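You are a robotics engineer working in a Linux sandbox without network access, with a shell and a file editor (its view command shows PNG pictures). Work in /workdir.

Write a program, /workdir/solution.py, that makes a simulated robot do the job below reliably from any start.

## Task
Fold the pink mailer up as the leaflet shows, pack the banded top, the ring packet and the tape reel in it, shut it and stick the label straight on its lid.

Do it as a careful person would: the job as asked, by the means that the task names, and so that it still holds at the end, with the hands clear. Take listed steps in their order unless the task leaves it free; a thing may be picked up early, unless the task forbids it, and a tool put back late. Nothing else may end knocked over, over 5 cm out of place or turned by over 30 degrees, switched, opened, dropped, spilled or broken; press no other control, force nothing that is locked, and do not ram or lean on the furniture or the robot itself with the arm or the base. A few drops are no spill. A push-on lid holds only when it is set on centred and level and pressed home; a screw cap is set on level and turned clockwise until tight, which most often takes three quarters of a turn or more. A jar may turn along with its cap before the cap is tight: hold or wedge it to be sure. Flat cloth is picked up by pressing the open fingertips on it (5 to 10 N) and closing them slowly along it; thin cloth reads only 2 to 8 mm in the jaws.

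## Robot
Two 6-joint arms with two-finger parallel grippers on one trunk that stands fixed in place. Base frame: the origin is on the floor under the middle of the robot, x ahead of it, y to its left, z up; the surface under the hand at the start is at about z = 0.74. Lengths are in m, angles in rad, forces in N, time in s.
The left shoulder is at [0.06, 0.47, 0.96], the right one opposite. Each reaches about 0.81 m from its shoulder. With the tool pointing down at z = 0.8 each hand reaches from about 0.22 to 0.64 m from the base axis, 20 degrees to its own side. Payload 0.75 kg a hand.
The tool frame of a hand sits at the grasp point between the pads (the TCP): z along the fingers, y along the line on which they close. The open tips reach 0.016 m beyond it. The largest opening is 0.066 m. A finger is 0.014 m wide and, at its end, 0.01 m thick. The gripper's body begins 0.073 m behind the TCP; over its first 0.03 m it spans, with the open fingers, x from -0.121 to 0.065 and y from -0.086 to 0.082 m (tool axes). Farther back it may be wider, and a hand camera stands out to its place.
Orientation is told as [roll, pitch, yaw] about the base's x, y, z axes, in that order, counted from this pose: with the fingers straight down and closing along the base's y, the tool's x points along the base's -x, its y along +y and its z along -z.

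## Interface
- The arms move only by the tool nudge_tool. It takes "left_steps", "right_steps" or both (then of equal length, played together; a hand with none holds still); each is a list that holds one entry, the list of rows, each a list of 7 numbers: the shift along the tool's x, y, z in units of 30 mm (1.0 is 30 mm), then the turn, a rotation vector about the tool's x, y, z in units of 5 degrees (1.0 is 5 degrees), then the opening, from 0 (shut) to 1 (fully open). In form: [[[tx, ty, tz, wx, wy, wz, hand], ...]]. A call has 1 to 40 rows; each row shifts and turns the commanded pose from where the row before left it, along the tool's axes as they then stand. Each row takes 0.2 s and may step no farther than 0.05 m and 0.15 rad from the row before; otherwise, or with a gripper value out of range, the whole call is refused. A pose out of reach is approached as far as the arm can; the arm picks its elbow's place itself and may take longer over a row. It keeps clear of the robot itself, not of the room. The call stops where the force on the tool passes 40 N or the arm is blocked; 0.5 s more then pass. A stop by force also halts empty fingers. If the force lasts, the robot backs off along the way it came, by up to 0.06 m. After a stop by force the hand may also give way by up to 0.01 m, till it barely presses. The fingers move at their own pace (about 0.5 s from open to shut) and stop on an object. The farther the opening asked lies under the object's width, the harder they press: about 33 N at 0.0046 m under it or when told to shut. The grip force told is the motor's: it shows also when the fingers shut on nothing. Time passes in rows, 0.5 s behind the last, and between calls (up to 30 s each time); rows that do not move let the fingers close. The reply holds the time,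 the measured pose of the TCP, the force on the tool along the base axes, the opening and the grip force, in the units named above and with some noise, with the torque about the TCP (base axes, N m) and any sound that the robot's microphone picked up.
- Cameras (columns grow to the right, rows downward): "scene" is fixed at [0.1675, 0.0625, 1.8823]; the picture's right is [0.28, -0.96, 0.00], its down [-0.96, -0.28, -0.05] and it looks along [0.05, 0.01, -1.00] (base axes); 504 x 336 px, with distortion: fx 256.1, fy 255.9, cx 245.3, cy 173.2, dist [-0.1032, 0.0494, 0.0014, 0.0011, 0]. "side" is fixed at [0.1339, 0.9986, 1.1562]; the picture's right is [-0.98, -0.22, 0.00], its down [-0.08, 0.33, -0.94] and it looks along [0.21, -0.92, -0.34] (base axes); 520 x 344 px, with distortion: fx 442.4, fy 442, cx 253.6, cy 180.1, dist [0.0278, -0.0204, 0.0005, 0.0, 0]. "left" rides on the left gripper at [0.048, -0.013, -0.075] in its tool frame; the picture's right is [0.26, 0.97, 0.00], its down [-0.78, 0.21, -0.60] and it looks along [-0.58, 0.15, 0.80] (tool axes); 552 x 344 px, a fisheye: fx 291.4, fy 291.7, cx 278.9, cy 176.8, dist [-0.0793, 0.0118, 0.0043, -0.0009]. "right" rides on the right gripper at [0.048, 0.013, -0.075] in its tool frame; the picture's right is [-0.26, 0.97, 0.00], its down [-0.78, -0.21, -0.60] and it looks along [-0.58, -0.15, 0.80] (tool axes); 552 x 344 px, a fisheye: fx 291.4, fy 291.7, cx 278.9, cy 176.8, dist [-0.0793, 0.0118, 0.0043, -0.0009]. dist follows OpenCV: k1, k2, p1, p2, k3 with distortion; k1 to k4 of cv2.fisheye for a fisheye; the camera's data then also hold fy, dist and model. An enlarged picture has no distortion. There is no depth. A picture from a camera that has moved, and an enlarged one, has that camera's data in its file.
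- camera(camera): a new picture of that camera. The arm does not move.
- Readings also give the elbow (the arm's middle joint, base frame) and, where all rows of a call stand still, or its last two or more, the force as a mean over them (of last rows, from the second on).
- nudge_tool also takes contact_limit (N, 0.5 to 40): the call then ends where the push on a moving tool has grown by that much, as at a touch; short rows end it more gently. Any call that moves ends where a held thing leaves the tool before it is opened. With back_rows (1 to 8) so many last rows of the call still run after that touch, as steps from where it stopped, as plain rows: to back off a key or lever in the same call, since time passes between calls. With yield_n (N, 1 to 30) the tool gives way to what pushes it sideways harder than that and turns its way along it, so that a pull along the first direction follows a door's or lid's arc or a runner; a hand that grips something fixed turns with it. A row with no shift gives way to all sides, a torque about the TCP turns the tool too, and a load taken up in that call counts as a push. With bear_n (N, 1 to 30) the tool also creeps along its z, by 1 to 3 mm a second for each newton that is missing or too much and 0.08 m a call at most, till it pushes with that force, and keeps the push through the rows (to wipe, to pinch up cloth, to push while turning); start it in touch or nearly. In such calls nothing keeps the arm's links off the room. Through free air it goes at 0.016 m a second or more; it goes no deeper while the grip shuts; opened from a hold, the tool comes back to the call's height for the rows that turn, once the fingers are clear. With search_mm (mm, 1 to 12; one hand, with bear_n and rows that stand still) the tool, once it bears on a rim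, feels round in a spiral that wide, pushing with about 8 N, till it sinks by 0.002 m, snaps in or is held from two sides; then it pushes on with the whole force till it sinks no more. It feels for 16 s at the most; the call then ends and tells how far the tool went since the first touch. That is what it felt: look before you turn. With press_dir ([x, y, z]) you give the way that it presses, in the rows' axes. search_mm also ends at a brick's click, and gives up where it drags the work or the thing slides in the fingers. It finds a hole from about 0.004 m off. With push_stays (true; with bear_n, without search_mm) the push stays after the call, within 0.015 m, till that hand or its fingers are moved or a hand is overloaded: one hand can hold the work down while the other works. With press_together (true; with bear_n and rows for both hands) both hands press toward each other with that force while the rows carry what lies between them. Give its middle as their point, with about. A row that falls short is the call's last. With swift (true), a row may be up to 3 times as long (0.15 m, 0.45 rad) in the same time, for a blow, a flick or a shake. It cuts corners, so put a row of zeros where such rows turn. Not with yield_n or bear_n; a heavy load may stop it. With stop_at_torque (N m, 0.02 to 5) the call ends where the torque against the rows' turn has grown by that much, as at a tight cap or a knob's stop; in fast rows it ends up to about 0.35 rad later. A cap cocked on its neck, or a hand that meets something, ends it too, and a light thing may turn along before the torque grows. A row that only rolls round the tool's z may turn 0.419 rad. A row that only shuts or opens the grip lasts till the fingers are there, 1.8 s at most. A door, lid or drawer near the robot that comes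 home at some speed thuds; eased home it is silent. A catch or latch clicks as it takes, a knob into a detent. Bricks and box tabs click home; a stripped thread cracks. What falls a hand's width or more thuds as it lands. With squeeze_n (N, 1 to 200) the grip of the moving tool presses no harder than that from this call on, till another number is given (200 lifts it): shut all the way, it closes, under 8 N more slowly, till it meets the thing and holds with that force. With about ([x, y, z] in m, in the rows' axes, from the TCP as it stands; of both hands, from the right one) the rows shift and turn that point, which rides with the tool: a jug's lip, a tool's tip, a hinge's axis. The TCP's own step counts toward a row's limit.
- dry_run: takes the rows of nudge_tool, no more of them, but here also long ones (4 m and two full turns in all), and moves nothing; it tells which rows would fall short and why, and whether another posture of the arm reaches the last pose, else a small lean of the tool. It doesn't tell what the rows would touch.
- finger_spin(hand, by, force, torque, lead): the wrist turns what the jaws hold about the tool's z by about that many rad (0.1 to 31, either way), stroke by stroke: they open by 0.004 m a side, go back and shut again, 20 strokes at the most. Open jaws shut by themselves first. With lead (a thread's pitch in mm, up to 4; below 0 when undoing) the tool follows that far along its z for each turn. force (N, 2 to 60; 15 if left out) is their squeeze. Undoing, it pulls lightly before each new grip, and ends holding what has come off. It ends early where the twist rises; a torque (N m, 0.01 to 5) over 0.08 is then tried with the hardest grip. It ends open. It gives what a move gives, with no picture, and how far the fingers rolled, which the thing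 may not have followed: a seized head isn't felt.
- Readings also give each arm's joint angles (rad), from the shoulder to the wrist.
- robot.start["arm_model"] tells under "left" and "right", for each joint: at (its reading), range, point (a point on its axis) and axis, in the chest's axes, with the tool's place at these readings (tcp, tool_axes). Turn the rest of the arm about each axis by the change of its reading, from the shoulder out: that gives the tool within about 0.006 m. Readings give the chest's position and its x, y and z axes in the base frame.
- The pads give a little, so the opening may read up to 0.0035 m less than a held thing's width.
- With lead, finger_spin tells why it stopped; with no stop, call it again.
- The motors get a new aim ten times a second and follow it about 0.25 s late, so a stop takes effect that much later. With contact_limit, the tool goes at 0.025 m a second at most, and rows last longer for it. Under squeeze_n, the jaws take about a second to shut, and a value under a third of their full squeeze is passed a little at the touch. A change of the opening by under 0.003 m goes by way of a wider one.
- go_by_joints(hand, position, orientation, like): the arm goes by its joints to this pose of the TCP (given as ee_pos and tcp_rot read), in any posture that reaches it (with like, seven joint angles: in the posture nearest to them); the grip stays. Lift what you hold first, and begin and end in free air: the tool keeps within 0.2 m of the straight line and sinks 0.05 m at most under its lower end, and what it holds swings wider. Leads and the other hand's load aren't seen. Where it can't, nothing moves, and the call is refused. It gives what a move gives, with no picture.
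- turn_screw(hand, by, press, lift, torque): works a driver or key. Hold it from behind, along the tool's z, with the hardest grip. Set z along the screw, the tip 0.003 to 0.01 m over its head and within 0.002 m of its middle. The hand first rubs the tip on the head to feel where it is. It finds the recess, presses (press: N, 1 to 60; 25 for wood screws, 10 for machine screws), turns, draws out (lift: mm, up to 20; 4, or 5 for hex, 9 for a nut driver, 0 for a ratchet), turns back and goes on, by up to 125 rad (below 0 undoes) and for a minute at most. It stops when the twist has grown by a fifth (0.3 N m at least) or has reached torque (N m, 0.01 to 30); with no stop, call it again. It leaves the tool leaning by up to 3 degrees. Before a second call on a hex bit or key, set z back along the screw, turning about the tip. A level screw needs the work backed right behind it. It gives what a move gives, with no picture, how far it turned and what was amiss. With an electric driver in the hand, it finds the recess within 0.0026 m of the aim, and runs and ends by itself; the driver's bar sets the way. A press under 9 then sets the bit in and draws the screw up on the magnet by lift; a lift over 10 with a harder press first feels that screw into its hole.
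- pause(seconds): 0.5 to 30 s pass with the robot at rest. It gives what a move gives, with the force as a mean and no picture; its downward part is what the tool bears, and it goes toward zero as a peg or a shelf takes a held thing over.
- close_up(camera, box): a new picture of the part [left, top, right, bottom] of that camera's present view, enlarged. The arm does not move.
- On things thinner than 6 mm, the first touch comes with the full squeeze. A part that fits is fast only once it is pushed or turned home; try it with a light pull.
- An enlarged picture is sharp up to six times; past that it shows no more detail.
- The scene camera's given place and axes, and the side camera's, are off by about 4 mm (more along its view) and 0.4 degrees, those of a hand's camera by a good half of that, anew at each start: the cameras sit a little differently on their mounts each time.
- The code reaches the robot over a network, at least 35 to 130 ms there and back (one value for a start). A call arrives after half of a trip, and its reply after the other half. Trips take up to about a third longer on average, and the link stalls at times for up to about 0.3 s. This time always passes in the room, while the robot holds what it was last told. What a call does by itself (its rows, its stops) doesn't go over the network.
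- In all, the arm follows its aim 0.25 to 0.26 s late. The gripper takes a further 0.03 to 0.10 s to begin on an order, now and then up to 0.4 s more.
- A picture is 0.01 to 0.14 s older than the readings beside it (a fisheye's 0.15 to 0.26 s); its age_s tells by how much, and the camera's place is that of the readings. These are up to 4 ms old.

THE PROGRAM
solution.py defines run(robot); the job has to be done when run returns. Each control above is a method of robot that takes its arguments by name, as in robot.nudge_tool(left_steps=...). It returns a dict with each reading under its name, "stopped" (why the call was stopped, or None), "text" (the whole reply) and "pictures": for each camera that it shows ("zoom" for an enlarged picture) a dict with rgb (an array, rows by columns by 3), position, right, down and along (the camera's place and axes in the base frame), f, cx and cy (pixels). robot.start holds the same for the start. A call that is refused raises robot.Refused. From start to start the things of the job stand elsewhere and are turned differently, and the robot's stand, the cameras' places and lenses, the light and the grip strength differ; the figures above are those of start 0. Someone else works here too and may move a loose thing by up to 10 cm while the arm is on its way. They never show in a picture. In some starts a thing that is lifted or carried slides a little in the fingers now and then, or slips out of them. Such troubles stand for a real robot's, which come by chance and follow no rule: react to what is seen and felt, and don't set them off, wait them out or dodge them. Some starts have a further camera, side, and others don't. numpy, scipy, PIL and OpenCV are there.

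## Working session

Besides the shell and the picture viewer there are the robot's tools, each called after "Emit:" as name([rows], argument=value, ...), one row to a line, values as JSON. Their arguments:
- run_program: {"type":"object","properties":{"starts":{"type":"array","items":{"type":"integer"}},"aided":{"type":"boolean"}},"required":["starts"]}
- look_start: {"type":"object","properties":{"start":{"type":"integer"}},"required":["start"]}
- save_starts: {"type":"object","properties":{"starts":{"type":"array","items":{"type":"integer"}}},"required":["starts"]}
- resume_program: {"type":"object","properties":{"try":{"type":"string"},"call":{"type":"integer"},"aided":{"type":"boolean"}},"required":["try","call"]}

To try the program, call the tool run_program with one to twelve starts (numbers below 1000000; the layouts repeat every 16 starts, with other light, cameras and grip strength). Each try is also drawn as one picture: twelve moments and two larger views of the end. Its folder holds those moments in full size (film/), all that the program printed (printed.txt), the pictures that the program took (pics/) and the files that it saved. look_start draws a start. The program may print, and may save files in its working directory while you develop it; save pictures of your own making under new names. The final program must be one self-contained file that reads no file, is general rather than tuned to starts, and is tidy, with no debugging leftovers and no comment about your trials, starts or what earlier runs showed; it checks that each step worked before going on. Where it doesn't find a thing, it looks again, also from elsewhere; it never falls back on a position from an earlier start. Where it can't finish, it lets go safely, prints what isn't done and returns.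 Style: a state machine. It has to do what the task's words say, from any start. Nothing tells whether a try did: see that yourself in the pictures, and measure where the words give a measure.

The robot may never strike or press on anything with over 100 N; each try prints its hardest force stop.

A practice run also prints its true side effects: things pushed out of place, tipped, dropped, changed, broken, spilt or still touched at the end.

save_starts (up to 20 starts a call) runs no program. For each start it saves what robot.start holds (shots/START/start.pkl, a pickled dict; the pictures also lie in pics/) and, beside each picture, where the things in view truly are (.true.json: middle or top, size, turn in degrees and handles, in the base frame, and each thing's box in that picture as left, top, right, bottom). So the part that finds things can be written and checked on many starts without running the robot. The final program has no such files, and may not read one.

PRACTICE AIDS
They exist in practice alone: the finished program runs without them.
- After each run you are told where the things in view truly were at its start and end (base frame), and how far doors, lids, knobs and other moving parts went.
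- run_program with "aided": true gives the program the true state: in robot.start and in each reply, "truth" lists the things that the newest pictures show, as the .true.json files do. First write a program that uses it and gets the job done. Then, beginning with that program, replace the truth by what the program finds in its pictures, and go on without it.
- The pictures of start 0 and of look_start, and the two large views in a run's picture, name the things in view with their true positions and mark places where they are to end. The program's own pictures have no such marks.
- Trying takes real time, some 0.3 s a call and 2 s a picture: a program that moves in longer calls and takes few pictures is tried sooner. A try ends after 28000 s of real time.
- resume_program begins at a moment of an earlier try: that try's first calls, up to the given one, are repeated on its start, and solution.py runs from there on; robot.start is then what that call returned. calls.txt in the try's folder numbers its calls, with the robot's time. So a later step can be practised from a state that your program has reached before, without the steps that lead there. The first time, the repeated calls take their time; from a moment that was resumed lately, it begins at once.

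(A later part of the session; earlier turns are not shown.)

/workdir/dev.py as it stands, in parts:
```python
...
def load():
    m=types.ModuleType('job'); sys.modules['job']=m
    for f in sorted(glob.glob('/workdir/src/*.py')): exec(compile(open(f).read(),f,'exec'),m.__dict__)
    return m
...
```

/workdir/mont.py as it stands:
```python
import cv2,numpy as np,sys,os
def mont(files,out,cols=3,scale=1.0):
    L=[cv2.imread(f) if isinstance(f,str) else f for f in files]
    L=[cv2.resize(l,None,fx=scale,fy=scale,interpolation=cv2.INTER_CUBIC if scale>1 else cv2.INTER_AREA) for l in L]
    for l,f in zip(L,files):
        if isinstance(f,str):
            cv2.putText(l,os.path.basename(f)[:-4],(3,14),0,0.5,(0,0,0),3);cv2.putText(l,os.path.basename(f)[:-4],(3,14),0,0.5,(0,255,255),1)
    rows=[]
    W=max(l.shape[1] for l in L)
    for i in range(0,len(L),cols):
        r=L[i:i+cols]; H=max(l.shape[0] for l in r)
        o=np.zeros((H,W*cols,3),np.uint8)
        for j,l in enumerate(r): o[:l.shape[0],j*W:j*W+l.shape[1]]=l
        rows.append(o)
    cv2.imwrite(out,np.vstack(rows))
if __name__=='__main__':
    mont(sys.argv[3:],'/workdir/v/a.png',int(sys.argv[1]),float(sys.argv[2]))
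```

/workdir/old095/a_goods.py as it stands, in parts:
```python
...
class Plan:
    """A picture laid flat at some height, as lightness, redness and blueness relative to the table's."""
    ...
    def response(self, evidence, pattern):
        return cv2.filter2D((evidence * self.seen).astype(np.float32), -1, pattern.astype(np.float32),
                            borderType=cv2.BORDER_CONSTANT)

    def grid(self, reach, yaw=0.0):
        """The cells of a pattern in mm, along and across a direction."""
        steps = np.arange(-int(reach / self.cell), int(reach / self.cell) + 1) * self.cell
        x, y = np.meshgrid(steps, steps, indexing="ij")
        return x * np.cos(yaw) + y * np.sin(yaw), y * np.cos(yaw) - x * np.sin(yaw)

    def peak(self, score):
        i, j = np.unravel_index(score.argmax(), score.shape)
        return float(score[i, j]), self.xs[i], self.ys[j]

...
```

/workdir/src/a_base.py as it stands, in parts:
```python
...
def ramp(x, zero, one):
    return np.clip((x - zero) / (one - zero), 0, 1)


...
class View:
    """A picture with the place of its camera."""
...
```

View /workdir/v/a.png

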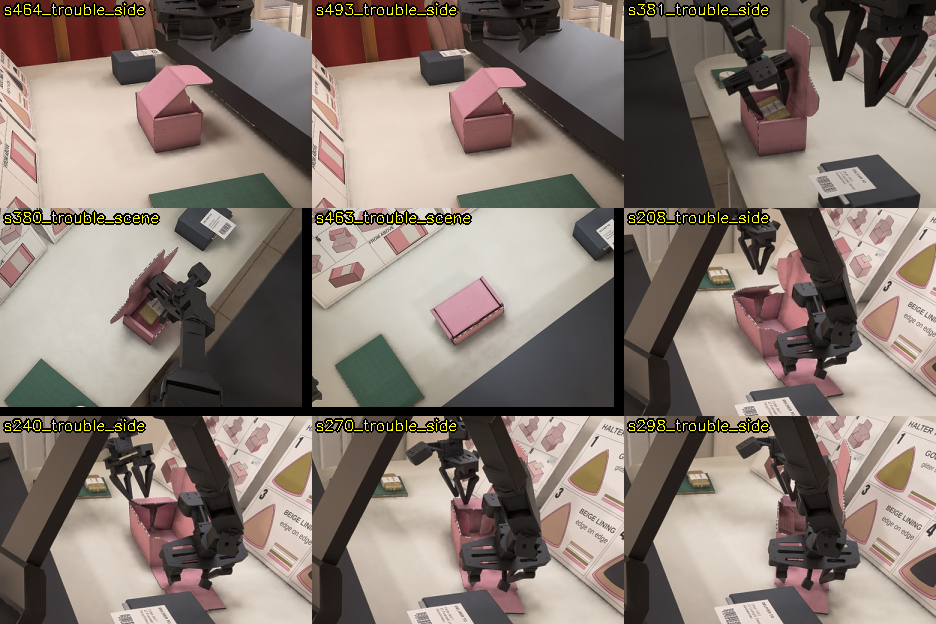

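```bash
cd /workdir && python - <<'EOF'
from mont import mont
import glob
mont(['runs/101_start61/pics/551_right.png']+sorted(glob.glob('runs/101_start68/pics/*_left.png'))[1:4]+sorted(glob.glob('runs/101_start68/pics/*_right.png'))[1:3],'v/b.png',3,1.0)
EOF
ls runs/101_start68/pics | head -40 | tr '\n' ' '; grep "calibrated" runs/101*/notes.txt
```

```text
000_left.json 000_left.png 000_right.json 000_right.png 000_scene.json 000_scene.png 000_side.json 000_side.png 016_scene.json 016_scene.png 017_zoom.json 017_zoom.png 020_left.json 020_left.png 023_left.json 023_left.png 025_left.json 025_left.png 028_left.json 028_left.png 030_left.json 030_left.png 032_left.json 032_left.png 037_right.json 037_right.png 040_right.json 040_right.png 043_right.json 043_right.png 045_right.json 045_right.png 048_right.json 048_right.png 050_right.json 050_right.png 053_scene.json 053_scene.png 054_zoom.json 054_zoom.png runs/101_start60/notes.txt:  calibrated 12 [ 0.311 -0.026 -0.432]
runs/101_start61/notes.txt:  calibrated 11 [ 0.296 -0.116 -0.341]
runs/101_start62/notes.txt:  calibrated 12 [0.32  0.047 0.363]
runs/101_start63/notes.txt:  calibrated 12 [0.359 0.107 0.504]
runs/101_start64/notes.txt:  calibrated 12 [ 0.256  0.002 -0.427]
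runs/101_start65/notes.txt:  calibrated 12 [0.308 0.047 0.271]
runs/101_start66/notes.txt:  calibrated 12 [ 0.251 -0.001  0.454]
runs/101_start67/notes.txt:  calibrated 12 [ 0.334 -0.014 -0.607]
runs/101_start69/notes.txt:  calibrated 12 [ 0.34   0.043 -0.209]
runs/101_start70/notes.txt:  calibrated 12 [ 0.384 -0.029 -0.621]
runs/101_start71/notes.txt:  calibrated 12 [ 0.329 -0.063 -0.39 ]
```

View /workdir/v/b.png

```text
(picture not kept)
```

```bash
cd /workdir && python - <<'EOF'
from mont import mont
import glob
mont(sorted(glob.glob('runs/101_start68/pics/*_right.png'))[:9],'v/b.png',3,0.8)
EOF
cat runs/101_start68/pics/037_right.json | head -c 700
```

```text
{"position": [0.2179, -0.1426, 0.963], "right": [0.2171, 0.9461, 0.2402], "down": [0.5664, -0.3226, 0.7584], "along": [0.795, -0.0286, -0.6059], "f": 291.4, "cx": 278.9, "cy": 176.8, "fy": 291.7, "dist": [-0.0793, 0.0118, 0.0043, -0.0009], "model": "fisheye", "age_s": 0.23}
```

View /workdir/v/b.png

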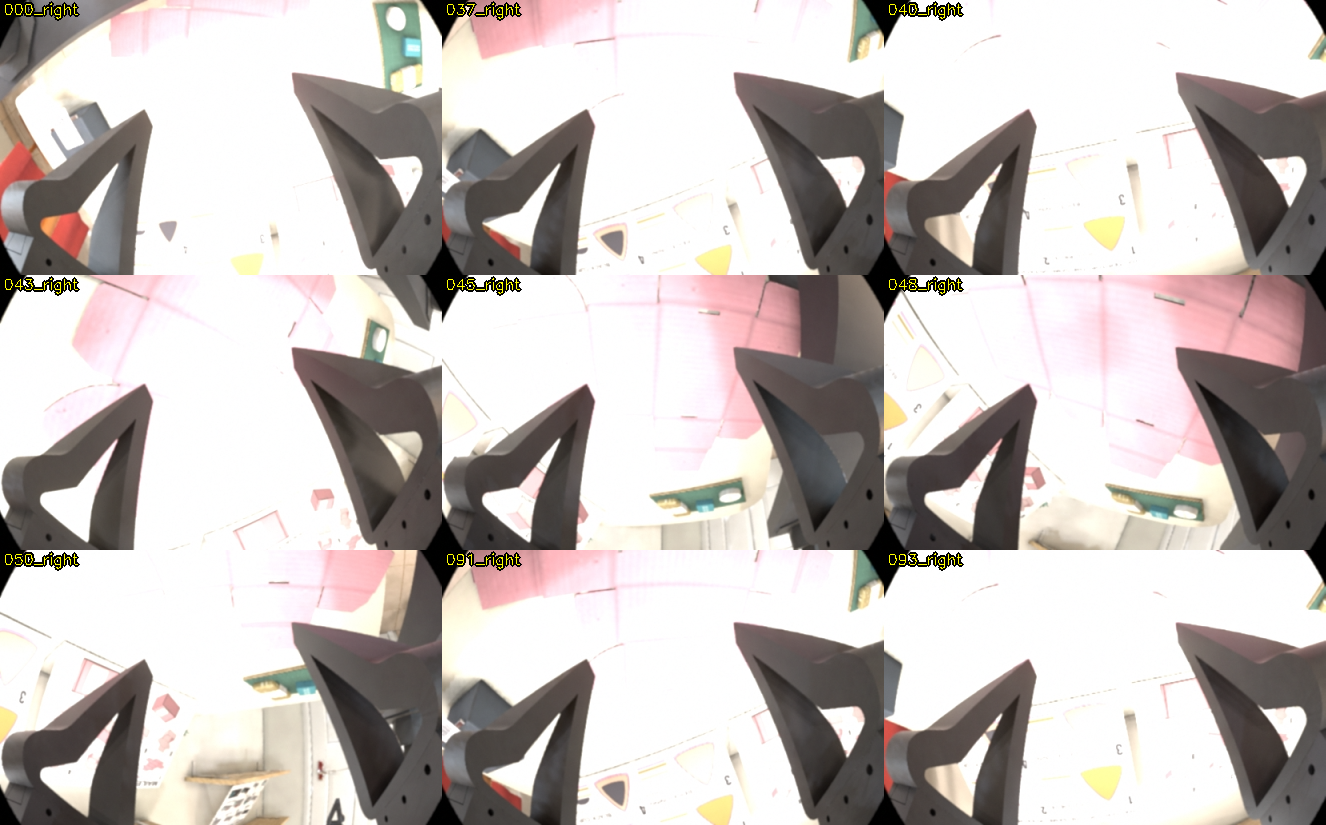

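```bash
cd /workdir && python mont.py 2 1.6 runs/101_start63/s381_trouble_side.png runs/101_start63/s380_trouble_scene.png; grep "lay_in" runs/101_start63/trace.txt | grep -v "pick<\|hover" | head -8 | cut -c1-260;  grep "lay_in" runs/101_start61/trace.txt | grep -v "pick<\|hover" | head -6 | cut -c1-260; grep "lay_in" runs/101_start66/trace.txt | grep -v "pick<\|hover" | head -6 | cut -c1-260
```

```text
375 t806 lay_in<pack: L(-3,-19,118) e(-3,0,-2) F(-8,-4,0) w49 | B89 F88 LFE89 LI93 LT87 RT94 | box(0,-2,1) y-0.1 t0 top(-2,-20,125) y-90 t20 packet(-532,111,8) y-56 t0 reel(-349,-30,17) y-89 t0 label(311,25,75) y-90 t0
376 t807 lay_in<pack: L(0,-19,118) e(0,1,-2) F(-9,-4,0) w49 | B89 F88 LI93 LT87 RI86 RT94 | box(0,-2,1) y-0.1 t0 top(0,-19,126) y-90 t20 packet(-532,111,8) y-56 t0 reel(-349,-30,17) y-89 t0 label(311,25,75) y-90 t0
377 t808 lay_in<pack: L(0,-22,120) e(0,-2,0) F(9,5,-3) w49 | B89 F88 LI93 LT87 RI86 RT94 | box(0,-2,1) y-0.1 t0 top(0,-23,126) y-90 t20 packet(-532,111,8) y-56 t0 reel(-349,-30,17) y-89 t0 label(311,25,75) y-90 t0
378 t809 lay_in<pack: L(1,-20,122) e(1,-1,2) F(-7,-3,-1) w49 | B89 F88 LI93 LT87 RI86 RT94 | box(0,-2,1) y-0.1 t0 top(1,-21,129) y-90 t20 packet(-532,111,8) y-56 t0 reel(-349,-30,17) y-89 t0 label(311,25,75) y-90 t0
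379 t811 lay_in<pack: L(7,8,53) e(7,-1,11) F(-8,-5,15) w49 | B89 F89 LI93 LT87 RBE89 RFE89 RI86 RO90 RT94 | box(5,3,1) y-0.1 t0 top(8,7,60) y-91 t20 packet(-532,111,8) y-56 t0 reel(-349,-30,17) y-89 t0 label(311,25,75) y-90 t0
401 t849 lay_in<pack: L(0,-20,116) e(0,-1,-4) F(-8,-4,-1) w49 | B89 F89 LI93 LT87 RI86 RT94 | box(0,-6,1) y-0.1 t0 top(2,-21,124) y-91 t20 packet(-535,93,8) y-56 t0 reel(-350,-45,17) y-89 t0 label(310,21,75) y-90 t0
402 t850 lay_in<pack: L(1,-20,118) e(1,-1,-2) F(6,3,-5) w49 | B89 F89 LI93 LT87 RI86 RT94 | box(0,-6,1) y-0.1 t0 top(2,-22,125) y-92 t20 packet(-535,93,8) y-56 t0 reel(-350,-45,17) y-89 t0 label(310,21,75) y-90 t0
403 t851 lay_in<pack: L(1,-20,121) e(1,-1,1) F(10,5,-3) w49 | B89 F89 LI93 LT87 RI86 RT94 | box(0,-6,1) y-0.1 t0 top(2,-21,128) y-92 t20 packet(-535,93,8) y-56 t0 reel(-350,-45,17) y-89 t0 label(310,21,75) y-90 t0
314 t657 lay_in<pack: L(-2,-19,119) e(-2,1,-1) F(-9,-3,0) w49 | B83 F84 LFE89 LI88 LT92 RFE89 RI96 RT83 | box(-1,0,1) y-0.1 t0 top(-2,-20,124) y-90 t20 packet(-327,-13,17) y-99 t0 reel(-283,-83,17) y-91 t0 label(449,-88,75) y-90 t0
315 t658 lay_in<pack: L(-1,-18,120) e(-1,1,0) F(-9,-5,0) w49 | B83 F84 LFE89 LI88 LT92 RFE89 RI96 RT83 | box(-1,0,1) y-0.1 t0 top(-1,-20,125) y-90 t20 packet(-327,-13,17) y-99 t0 reel(-283,-83,17) y-91 t0 label(449,-88,75) y-90 t0
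316 t658 lay_in<pack: L(-1,-19,119) e(-1,0,-1) F(-6,-2,-2) w49 | B83 F84 LFE89 LI88 LT92 RFE89 RI96 RT83 | box(-1,0,1) y-0.1 t0 top(-1,-22,125) y-90 t20 packet(-327,-13,17) y-99 t0 reel(-283,-83,17) y-91 t0 label(449,-88,75) y-90 t0
317 t661 lay_in<pack: L(2,9,42) e(2,0,0) F(-4,-2,2) w49 | B83 F84 LBE89 LI88 LO90 LT92 RI96 RO90 RT83 | box(1,1,1) y-0.1 t0 top(2,7,48) y-90 t20 packet(-327,-13,17) y-99 t0 reel(-283,-83,17) y-91 t0 label(449,-88,75) y-90 t0
318 t664 lay_in<pack: L(2,-20,121) e(2,-1,1) F(2,1,-4) w58 | B83 F84 LFE89 LI88 LT91 RFE89 RI97 RT83 | box(1,-3,1) y-0.1 t0 top(2,12,11) y-90 t0 packet(-327,-13,17) y-99 t0 reel(-283,-83,17) y-91 t0 label(449,-88,75) y-90 t0
320 t667 lay_in<pack: L(-198,-40,146) e(2,0,1) F(5,4,-1) w58 | F84 LBE89 LFE89 LI88 LO90 LT91 | box(1,-3,1) y-0.1 t0 top(2,12,11) y-90 t0 packet(-327,-13,17) y-99 t0 reel(-283,-83,17) y-91 t0 label(449,-88,75) y-90 t0
340 t761 lay_in<pack: L(-1,-19,119) e(-1,0,-1) F(-10,-4,1) w49 | B84 F83 LFE89 LI88 LT91 RFE89 RI97 RT82 | box(2,-2,1) y-0.1 t0 top(2,-26,122) y-90 t19 packet(-331,-8,17) y-103 t0 reel(-292,-83,17) y-95 t0 label(404,-85,75) y-90 t0
341 t764 lay_in<pack: L(0,11,43) e(0,2,1) F(-6,-3,0) w49 | B84 F83 LBE89 LI88 LO90 LT91 RI97 RO90 RT82 | box(5,-1,1) y-0.1 t0 top(4,6,46) y-90 t20 packet(-331,-8,17) y-103 t0 reel(-292,-83,17) y-95 t0 label(404,-85,75) y-90 t0
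342 t767 lay_in<pack: L(0,-20,123) e(0,0,3) F(1,0,-4) w58 | B84 F83 LFE89 LI88 LT91 RFE89 RI98 RT82 | box(6,-8,1) y-0.1 t0 top(4,10,11) y-90 t0 packet(-331,-8,17) y-103 t0 reel(-292,-83,17) y-95 t0 label(404,-85,75) y-90 t0
344 t770 lay_in<pack: L(-200,-40,146) e(0,0,1) F(6,4,-1) w58 | F83 LBE89 LFE89 LI88 LO90 LT91 | box(6,-8,1) y-0.1 t0 top(4,10,11) y-90 t0 packet(-331,-8,17) y-103 t0 reel(-292,-83,17) y-95 t0 label(404,-85,75) y-90 t0
357 t794 lay_in<pack: L(1,-16,123) e(1,-2,0) F(-8,-5,0) w40 | B84 F83 LFE89 LI88 LT91 RFE89 RI98 RT82 | box(3,-2,1) y-0.2 t0 top(1,16,11) y-90 t0 packet(4,-24,126) y180 t12 reel(-296,-76,17) y-95 t0 label(400,-79,75) y-90 t0
358 t795 lay_in<pack: L(1,-16,122) e(1,-1,0) F(-11,-4,-1) w40 | B84 F83 LI88 LT91 RFE89 RI98 RT82 | box(3,-2,1) y-0.2 t0 top(1,16,11) y-90 t0 packet(5,-23,126) y180 t12 reel(-296,-76,17) y-95 t0 label(400,-79,75) y-90 t0
```

View /workdir/v/a.png

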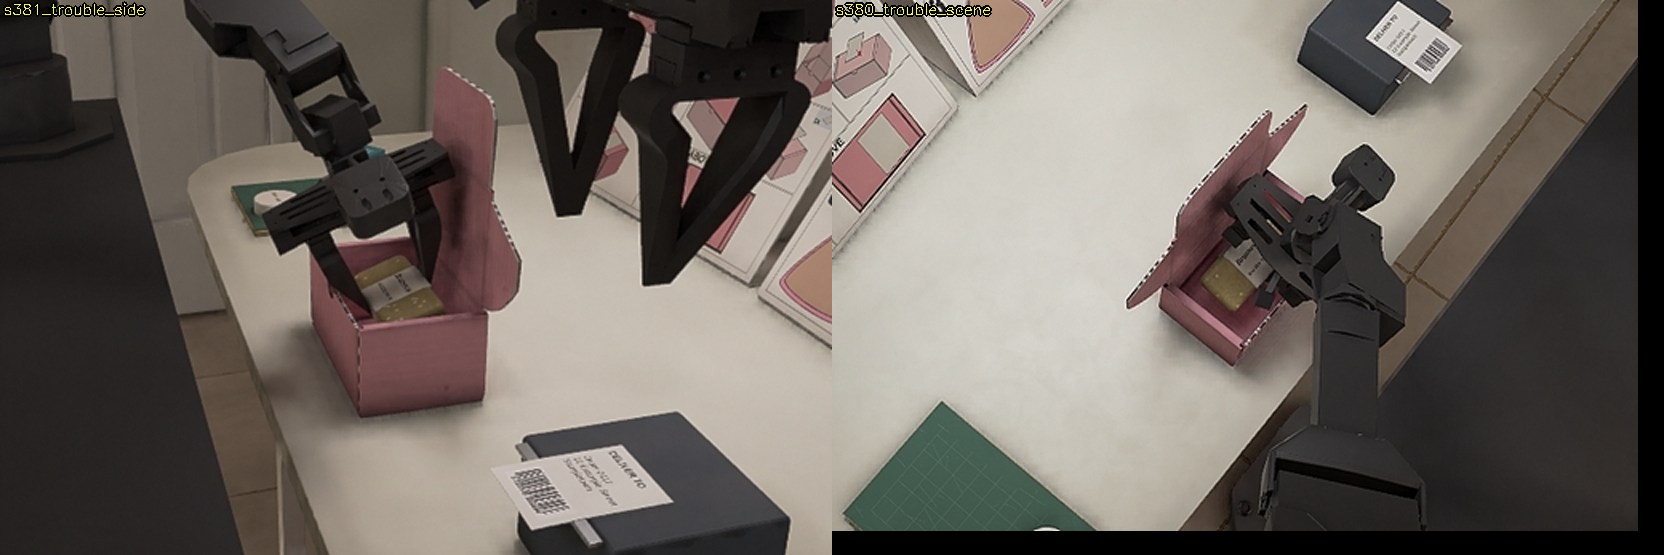

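```bash
cd /workdir && cat > t30.py <<'EOF'
from dev import *
import json,sys
def loadv(f):
    d=json.load(open(f[:-4]+'.json')); d['rgb']=cv2.imread(f)[:,:,::-1].copy(); return View(d)
if __name__=='__main__':
    for f,c in (('runs/101_start61/pics/551_right.png',(0.275,-0.425)),('runs/101_start61/pics/539_right.png',(0.275,-0.425))):
        v=loadv(f); c=np.array(c)
        plan=Plan(v,c-0.09,c+0.09,FEEDER_TOP,MM); bright=ramp(plan.light,-0.75,-0.3)-0.5
        for yaw in np.radians(np.arange(-10,11,2)):
            vv,u=plan.grid(125,yaw)
            label=ramp(np.maximum(np.abs(u)-30,np.abs(vv)-42.5),plan.cell/2,-plan.cell/2); top=(np.abs(u)<54)&(vv>-12)&(vv<70)
            print(np.round(np.degrees(yaw)),np.round(plan.peak(plan.response(bright,top*(2*label-1)/top.sum())),3),end='; ')
        print(); print(np.percentile(plan.light,[5,20,40,60,90]))
        cv2.imwrite('v/a.png',cv2.resize(np.hstack([(bright+0.5)*255,np.clip(plan.light*120+230,0,255)]).astype(np.uint8),None,fx=3,fy=3))
EOF
python t30.py; grep -n "pinch_flap\|lift_edge" runs/101_start63/trace.txt | head -7 | cut -c1-200;  grep -n "pinch_flap\|lift_edge" runs/101_start71/trace.txt | head -7 | cut -c1-200; grep -h "lift_edge" runs/101_start60/trace.txt | head -16 | cut -c1-170; grep -c " edge " runs/101*/notes.txt | tr '\n' ' '
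```

```text
-10.0 [ 0.303  0.275 -0.429]; -8.0 [ 0.312  0.275 -0.429]; -6.0 [ 0.321  0.275 -0.43 ]; -4.0 [ 0.33   0.274 -0.431]; -2.0 [ 0.338  0.274 -0.431]; 0.0 [ 0.345  0.273 -0.432]; 2.0 [ 0.347  0.273 -0.432]; 4.0 [ 0.346  0.272 -0.433]; 6.0 [ 0.339  0.272 -0.433]; 8.0 [ 0.328  0.273 -0.434]; 10.0 [ 0.316  0.273 -0.435]; 
[-1.085 -0.689 -0.529 -0.042  0.063]
-10.0 [ 0.309  0.274 -0.429]; -8.0 [ 0.318  0.275 -0.429]; -6.0 [ 0.328  0.274 -0.43 ]; -4.0 [ 0.336  0.274 -0.431]; -2.0 [ 0.345  0.273 -0.431]; 0.0 [ 0.352  0.273 -0.432]; 2.0 [ 0.356  0.272 -0.432]; 4.0 [ 0.354  0.272 -0.433]; 6.0 [ 0.347  0.272 -0.433]; 8.0 [ 0.336  0.272 -0.434]; 10.0 [ 0.324  0.273 -0.435]; 
[-1.106 -0.695 -0.536 -0.038  0.094]
46:69 t106 >pinch_flap<lift_walls: L(-214,-18,95) e(138,29,-196) F(0,0,3) w0 R(1,-13,7) e(0,2,1) F(4,-3,21) w0 |  | box(2,1,1) y-0.1 t0 
47:70 t108 lift_edge<pinch_flap: L(-212,-23,11) e(-2,-1,0) F(-3,-3,3) w56 R(1,-13,7) e(0,3,1) F(4,-2,20) w0 |  | box(2,1,1) y-0.1 t0 
48:71 t108 lift_edge<pinch_flap: L(-211,-22,10) e(0,0,-1) F(-3,-4,3) w56 R(1,-13,7) e(0,3,1) F(5,-2,21) w0 |  | box(2,1,1) y-0.1 t0 
49:72 t115 lift_edge<pinch_flap: L(-185,-22,52) e(-3,0,-1) F(-7,-1,0) w57 R(1,-13,7) e(0,3,1) F(5,-3,21) w0 | LI31 LT13 | box(2,2,1) y-0.1 t0 
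50:73 t117 lift_edge<pinch_flap: L(-209,-21,20) e(3,1,0) F(4,4,-5) w56 R(1,-13,7) e(0,3,1) F(5,-3,21) w0 | LI12 | box(2,2,1) y-0.1 t0 
51:74 t118 pinch_flap<lift_walls: L(-212,-21,7) e(1,1,-1) F(1,1,3) w56 R(1,-13,7) e(0,3,1) F(5,-2,20) w0 | LI12 | box(2,2,1) y-0.1 t0 
52:75 t121 pinch_flap<lift_walls: L(-162,-22,67) e(-2,0,-2) F(1,4,-5) w56 R(1,-13,7) e(0,3,1) F(5,-3,20) w0 | LI32 LO11 LT14 | box(2,2,1) y-0.1 t0 
42:64 t99 >pinch_flap<lift_walls: L(-213,-19,96) e(242,-1,-194) F(1,1,4) w0 R(0,-14,6) e(0,1,0) F(11,-4,22) w0 |  | box(-3,0,1) y0.3 t0 
43:65 t101 lift_edge<pinch_flap: L(-211,-24,11) e(0,-2,0) F(-5,-3,3) w56 R(0,-14,5) e(0,1,-1) F(9,-4,23) w0 |  | box(-3,0,1) y0.3 t0 
44:66 t102 lift_edge<pinch_flap: L(-210,-23,10) e(1,-1,-1) F(-4,-4,2) w56 R(0,-14,5) e(0,1,-1) F(10,-5,22) w0 |  | box(-3,0,1) y0.3 t0 
45:67 t103 lift_edge<pinch_flap: L(-210,-23,10) e(1,-1,-1) F(-1,-2,-4) w56 R(0,-14,5) e(0,1,-1) F(8,-4,22) w0 |  | box(-3,0,1) y0.3 t0 
46:68 t103 lift_edge<pinch_flap: L(-210,-21,11) e(1,1,1) F(4,4,-5) w56 R(0,-14,5) e(0,1,-1) F(10,-4,23) w0 |  | box(-3,0,1) y0.3 t0 
47:69 t110 lift_edge<pinch_flap: L(-186,-21,52) e(-4,1,-1) F(-8,-2,0) w57 R(0,-14,5) e(-1,1,-1) F(10,-4,22) w0 | LI30 LT13 | box(-3,0,1) y0.3 t0 
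48:70 t112 lift_edge<pinch_flap: L(-212,-22,21) e(1,0,2) F(6,6,-5) w56 R(0,-14,6) e(-1,1,0) F(9,-4,23) w0 | LI12 | box(-3,0,1) y0.3 t0 
71 t111 lift_edge<pinch_flap: L(-212,-24,10) e(-1,-2,0) F(-4,-3,3) w56 R(1,-14,4) e(0,1,-2) F(7,-3,19) w0 |  | box(-2,2,1) y0.2 t0 
72 t112 lift_edge<pinch_flap: L(-210,-24,10) e(1,-2,0) F(-4,-3,3) w56 R(1,-14,4) e(0,1,-2) F(7,-2,19) w0 |  | box(-2,2,1) y0.2 t0 
73 t113 lift_edge<pinch_flap: L(-211,-22,10) e(-1,0,-1) F(-4,-4,1) w56 R(1,-14,4) e(0,1,-2) F(6,-3,20) w0 |  | box(-2,2,1) y0.2 t0 
74 t120 lift_edge<pinch_flap: L(-176,-25,53) e(6,-3,0) F(0,1,-6) w56 R(1,-15,4) e(0,1,-2) F(7,-2,20) w0 |  | box(-2,2,1) y0.2 t0 
75 t121 lift_edge<pinch_flap: L(-210,-22,21) e(2,0,1) F(1,1,4) w56 R(1,-15,4) e(0,1,-2) F(7,-3,19) w0 |  | box(-2,2,1) y0.2 t0 
76 t123 lift_edge<pinch_flap: L(-212,-23,11) e(-1,-1,1) F(-4,-4,3) w56 R(0,-14,5) e(-1,1,-1) F(5,-2,20) w0 |  | box(-2,2,1) y0.2 t0 
77 t123 lift_edge<pinch_flap: L(-211,-23,9) e(0,-1,0) F(-4,-4,4) w56 R(0,-14,5) e(-1,1,-1) F(7,-1,20) w0 |  | box(-2,2,1) y0.2 t0 
78 t130 lift_edge<pinch_flap: L(-176,-27,50) e(6,-5,-2) F(1,-1,-4) w56 R(0,-14,5) e(-1,1,-1) F(6,-3,20) w0 | LI5 | box(-2,2,1) y0.2 t0 
79 t132 lift_edge<pinch_flap: L(-211,-22,19) e(2,0,0) F(1,0,3) w56 R(0,-14,5) e(-1,1,-1) F(5,-3,20) w0 | LI5 | box(-2,2,1) y0.2 t0 
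80 t133 lift_edge<pinch_flap: L(-212,-23,9) e(-1,-1,0) F(-4,-4,3) w56 R(0,-14,5) e(-1,1,-1) F(5,-2,19) w0 | LI5 | box(-2,2,1) y0.2 t0 
81 t140 lift_edge<pinch_flap: L(-180,-22,51) e(2,0,0) F(-4,1,-4) w56 R(0,-14,5) e(-1,1,-1) F(5,-2,20) w0 | LI37 LT14 | box(-2,2,1) y0.2 t0 
82 t141 lift_edge<pinch_flap: L(-211,-22,20) e(2,0,1) F(0,1,3) w56 R(0,-14,5) e(-1,1,-1) F(6,-2,20) w0 | LI16 | box(-2,2,1) y0.2 t0 
83 t143 lift_edge<pinch_flap: L(-211,-24,8) e(0,-2,0) F(-4,-3,3) w56 R(0,-14,5) e(-1,1,-1) F(5,-2,18) w0 | LI16 | box(-2,2,1) y0.2 t0 
84 t144 lift_edge<pinch_flap: L(-209,-21,8) e(2,1,0) F(-4,-4,2) w56 R(0,-14,5) e(-1,1,-1) F(7,-1,18) w0 | LI16 | box(-2,2,1) y0.2 t0 
85 t144 lift_edge<pinch_flap: L(-209,-21,8) e(2,1,0) F(1,1,-4) w56 R(0,-14,5) e(-1,1,-1) F(6,-1,20) w0 | LI16 | box(-2,2,1) y0.2 t0 
86 t145 lift_edge<pinch_flap: L(-209,-22,8) e(2,0,0) F(5,5,-5) w56 R(0,-14,5) e(-1,1,-1) F(4,-2,18) w0 | LI16 | box(-2,2,1) y0.2 t0 
runs/101_start60/notes.txt:7 runs/101_start61/notes.txt:1 runs/101_start62/notes.txt:0 runs/101_start63/notes.txt:0 runs/101_start64/notes.txt:1 runs/101_start65/notes.txt:0 runs/101_start66/notes.txt:2 runs/101_start67/notes.txt:0 runs/101_start68/notes.txt:0 runs/101_start69/notes.txt:4 runs/101_start70/notes.txt:2 runs/101_start71/notes.txt:3 
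```

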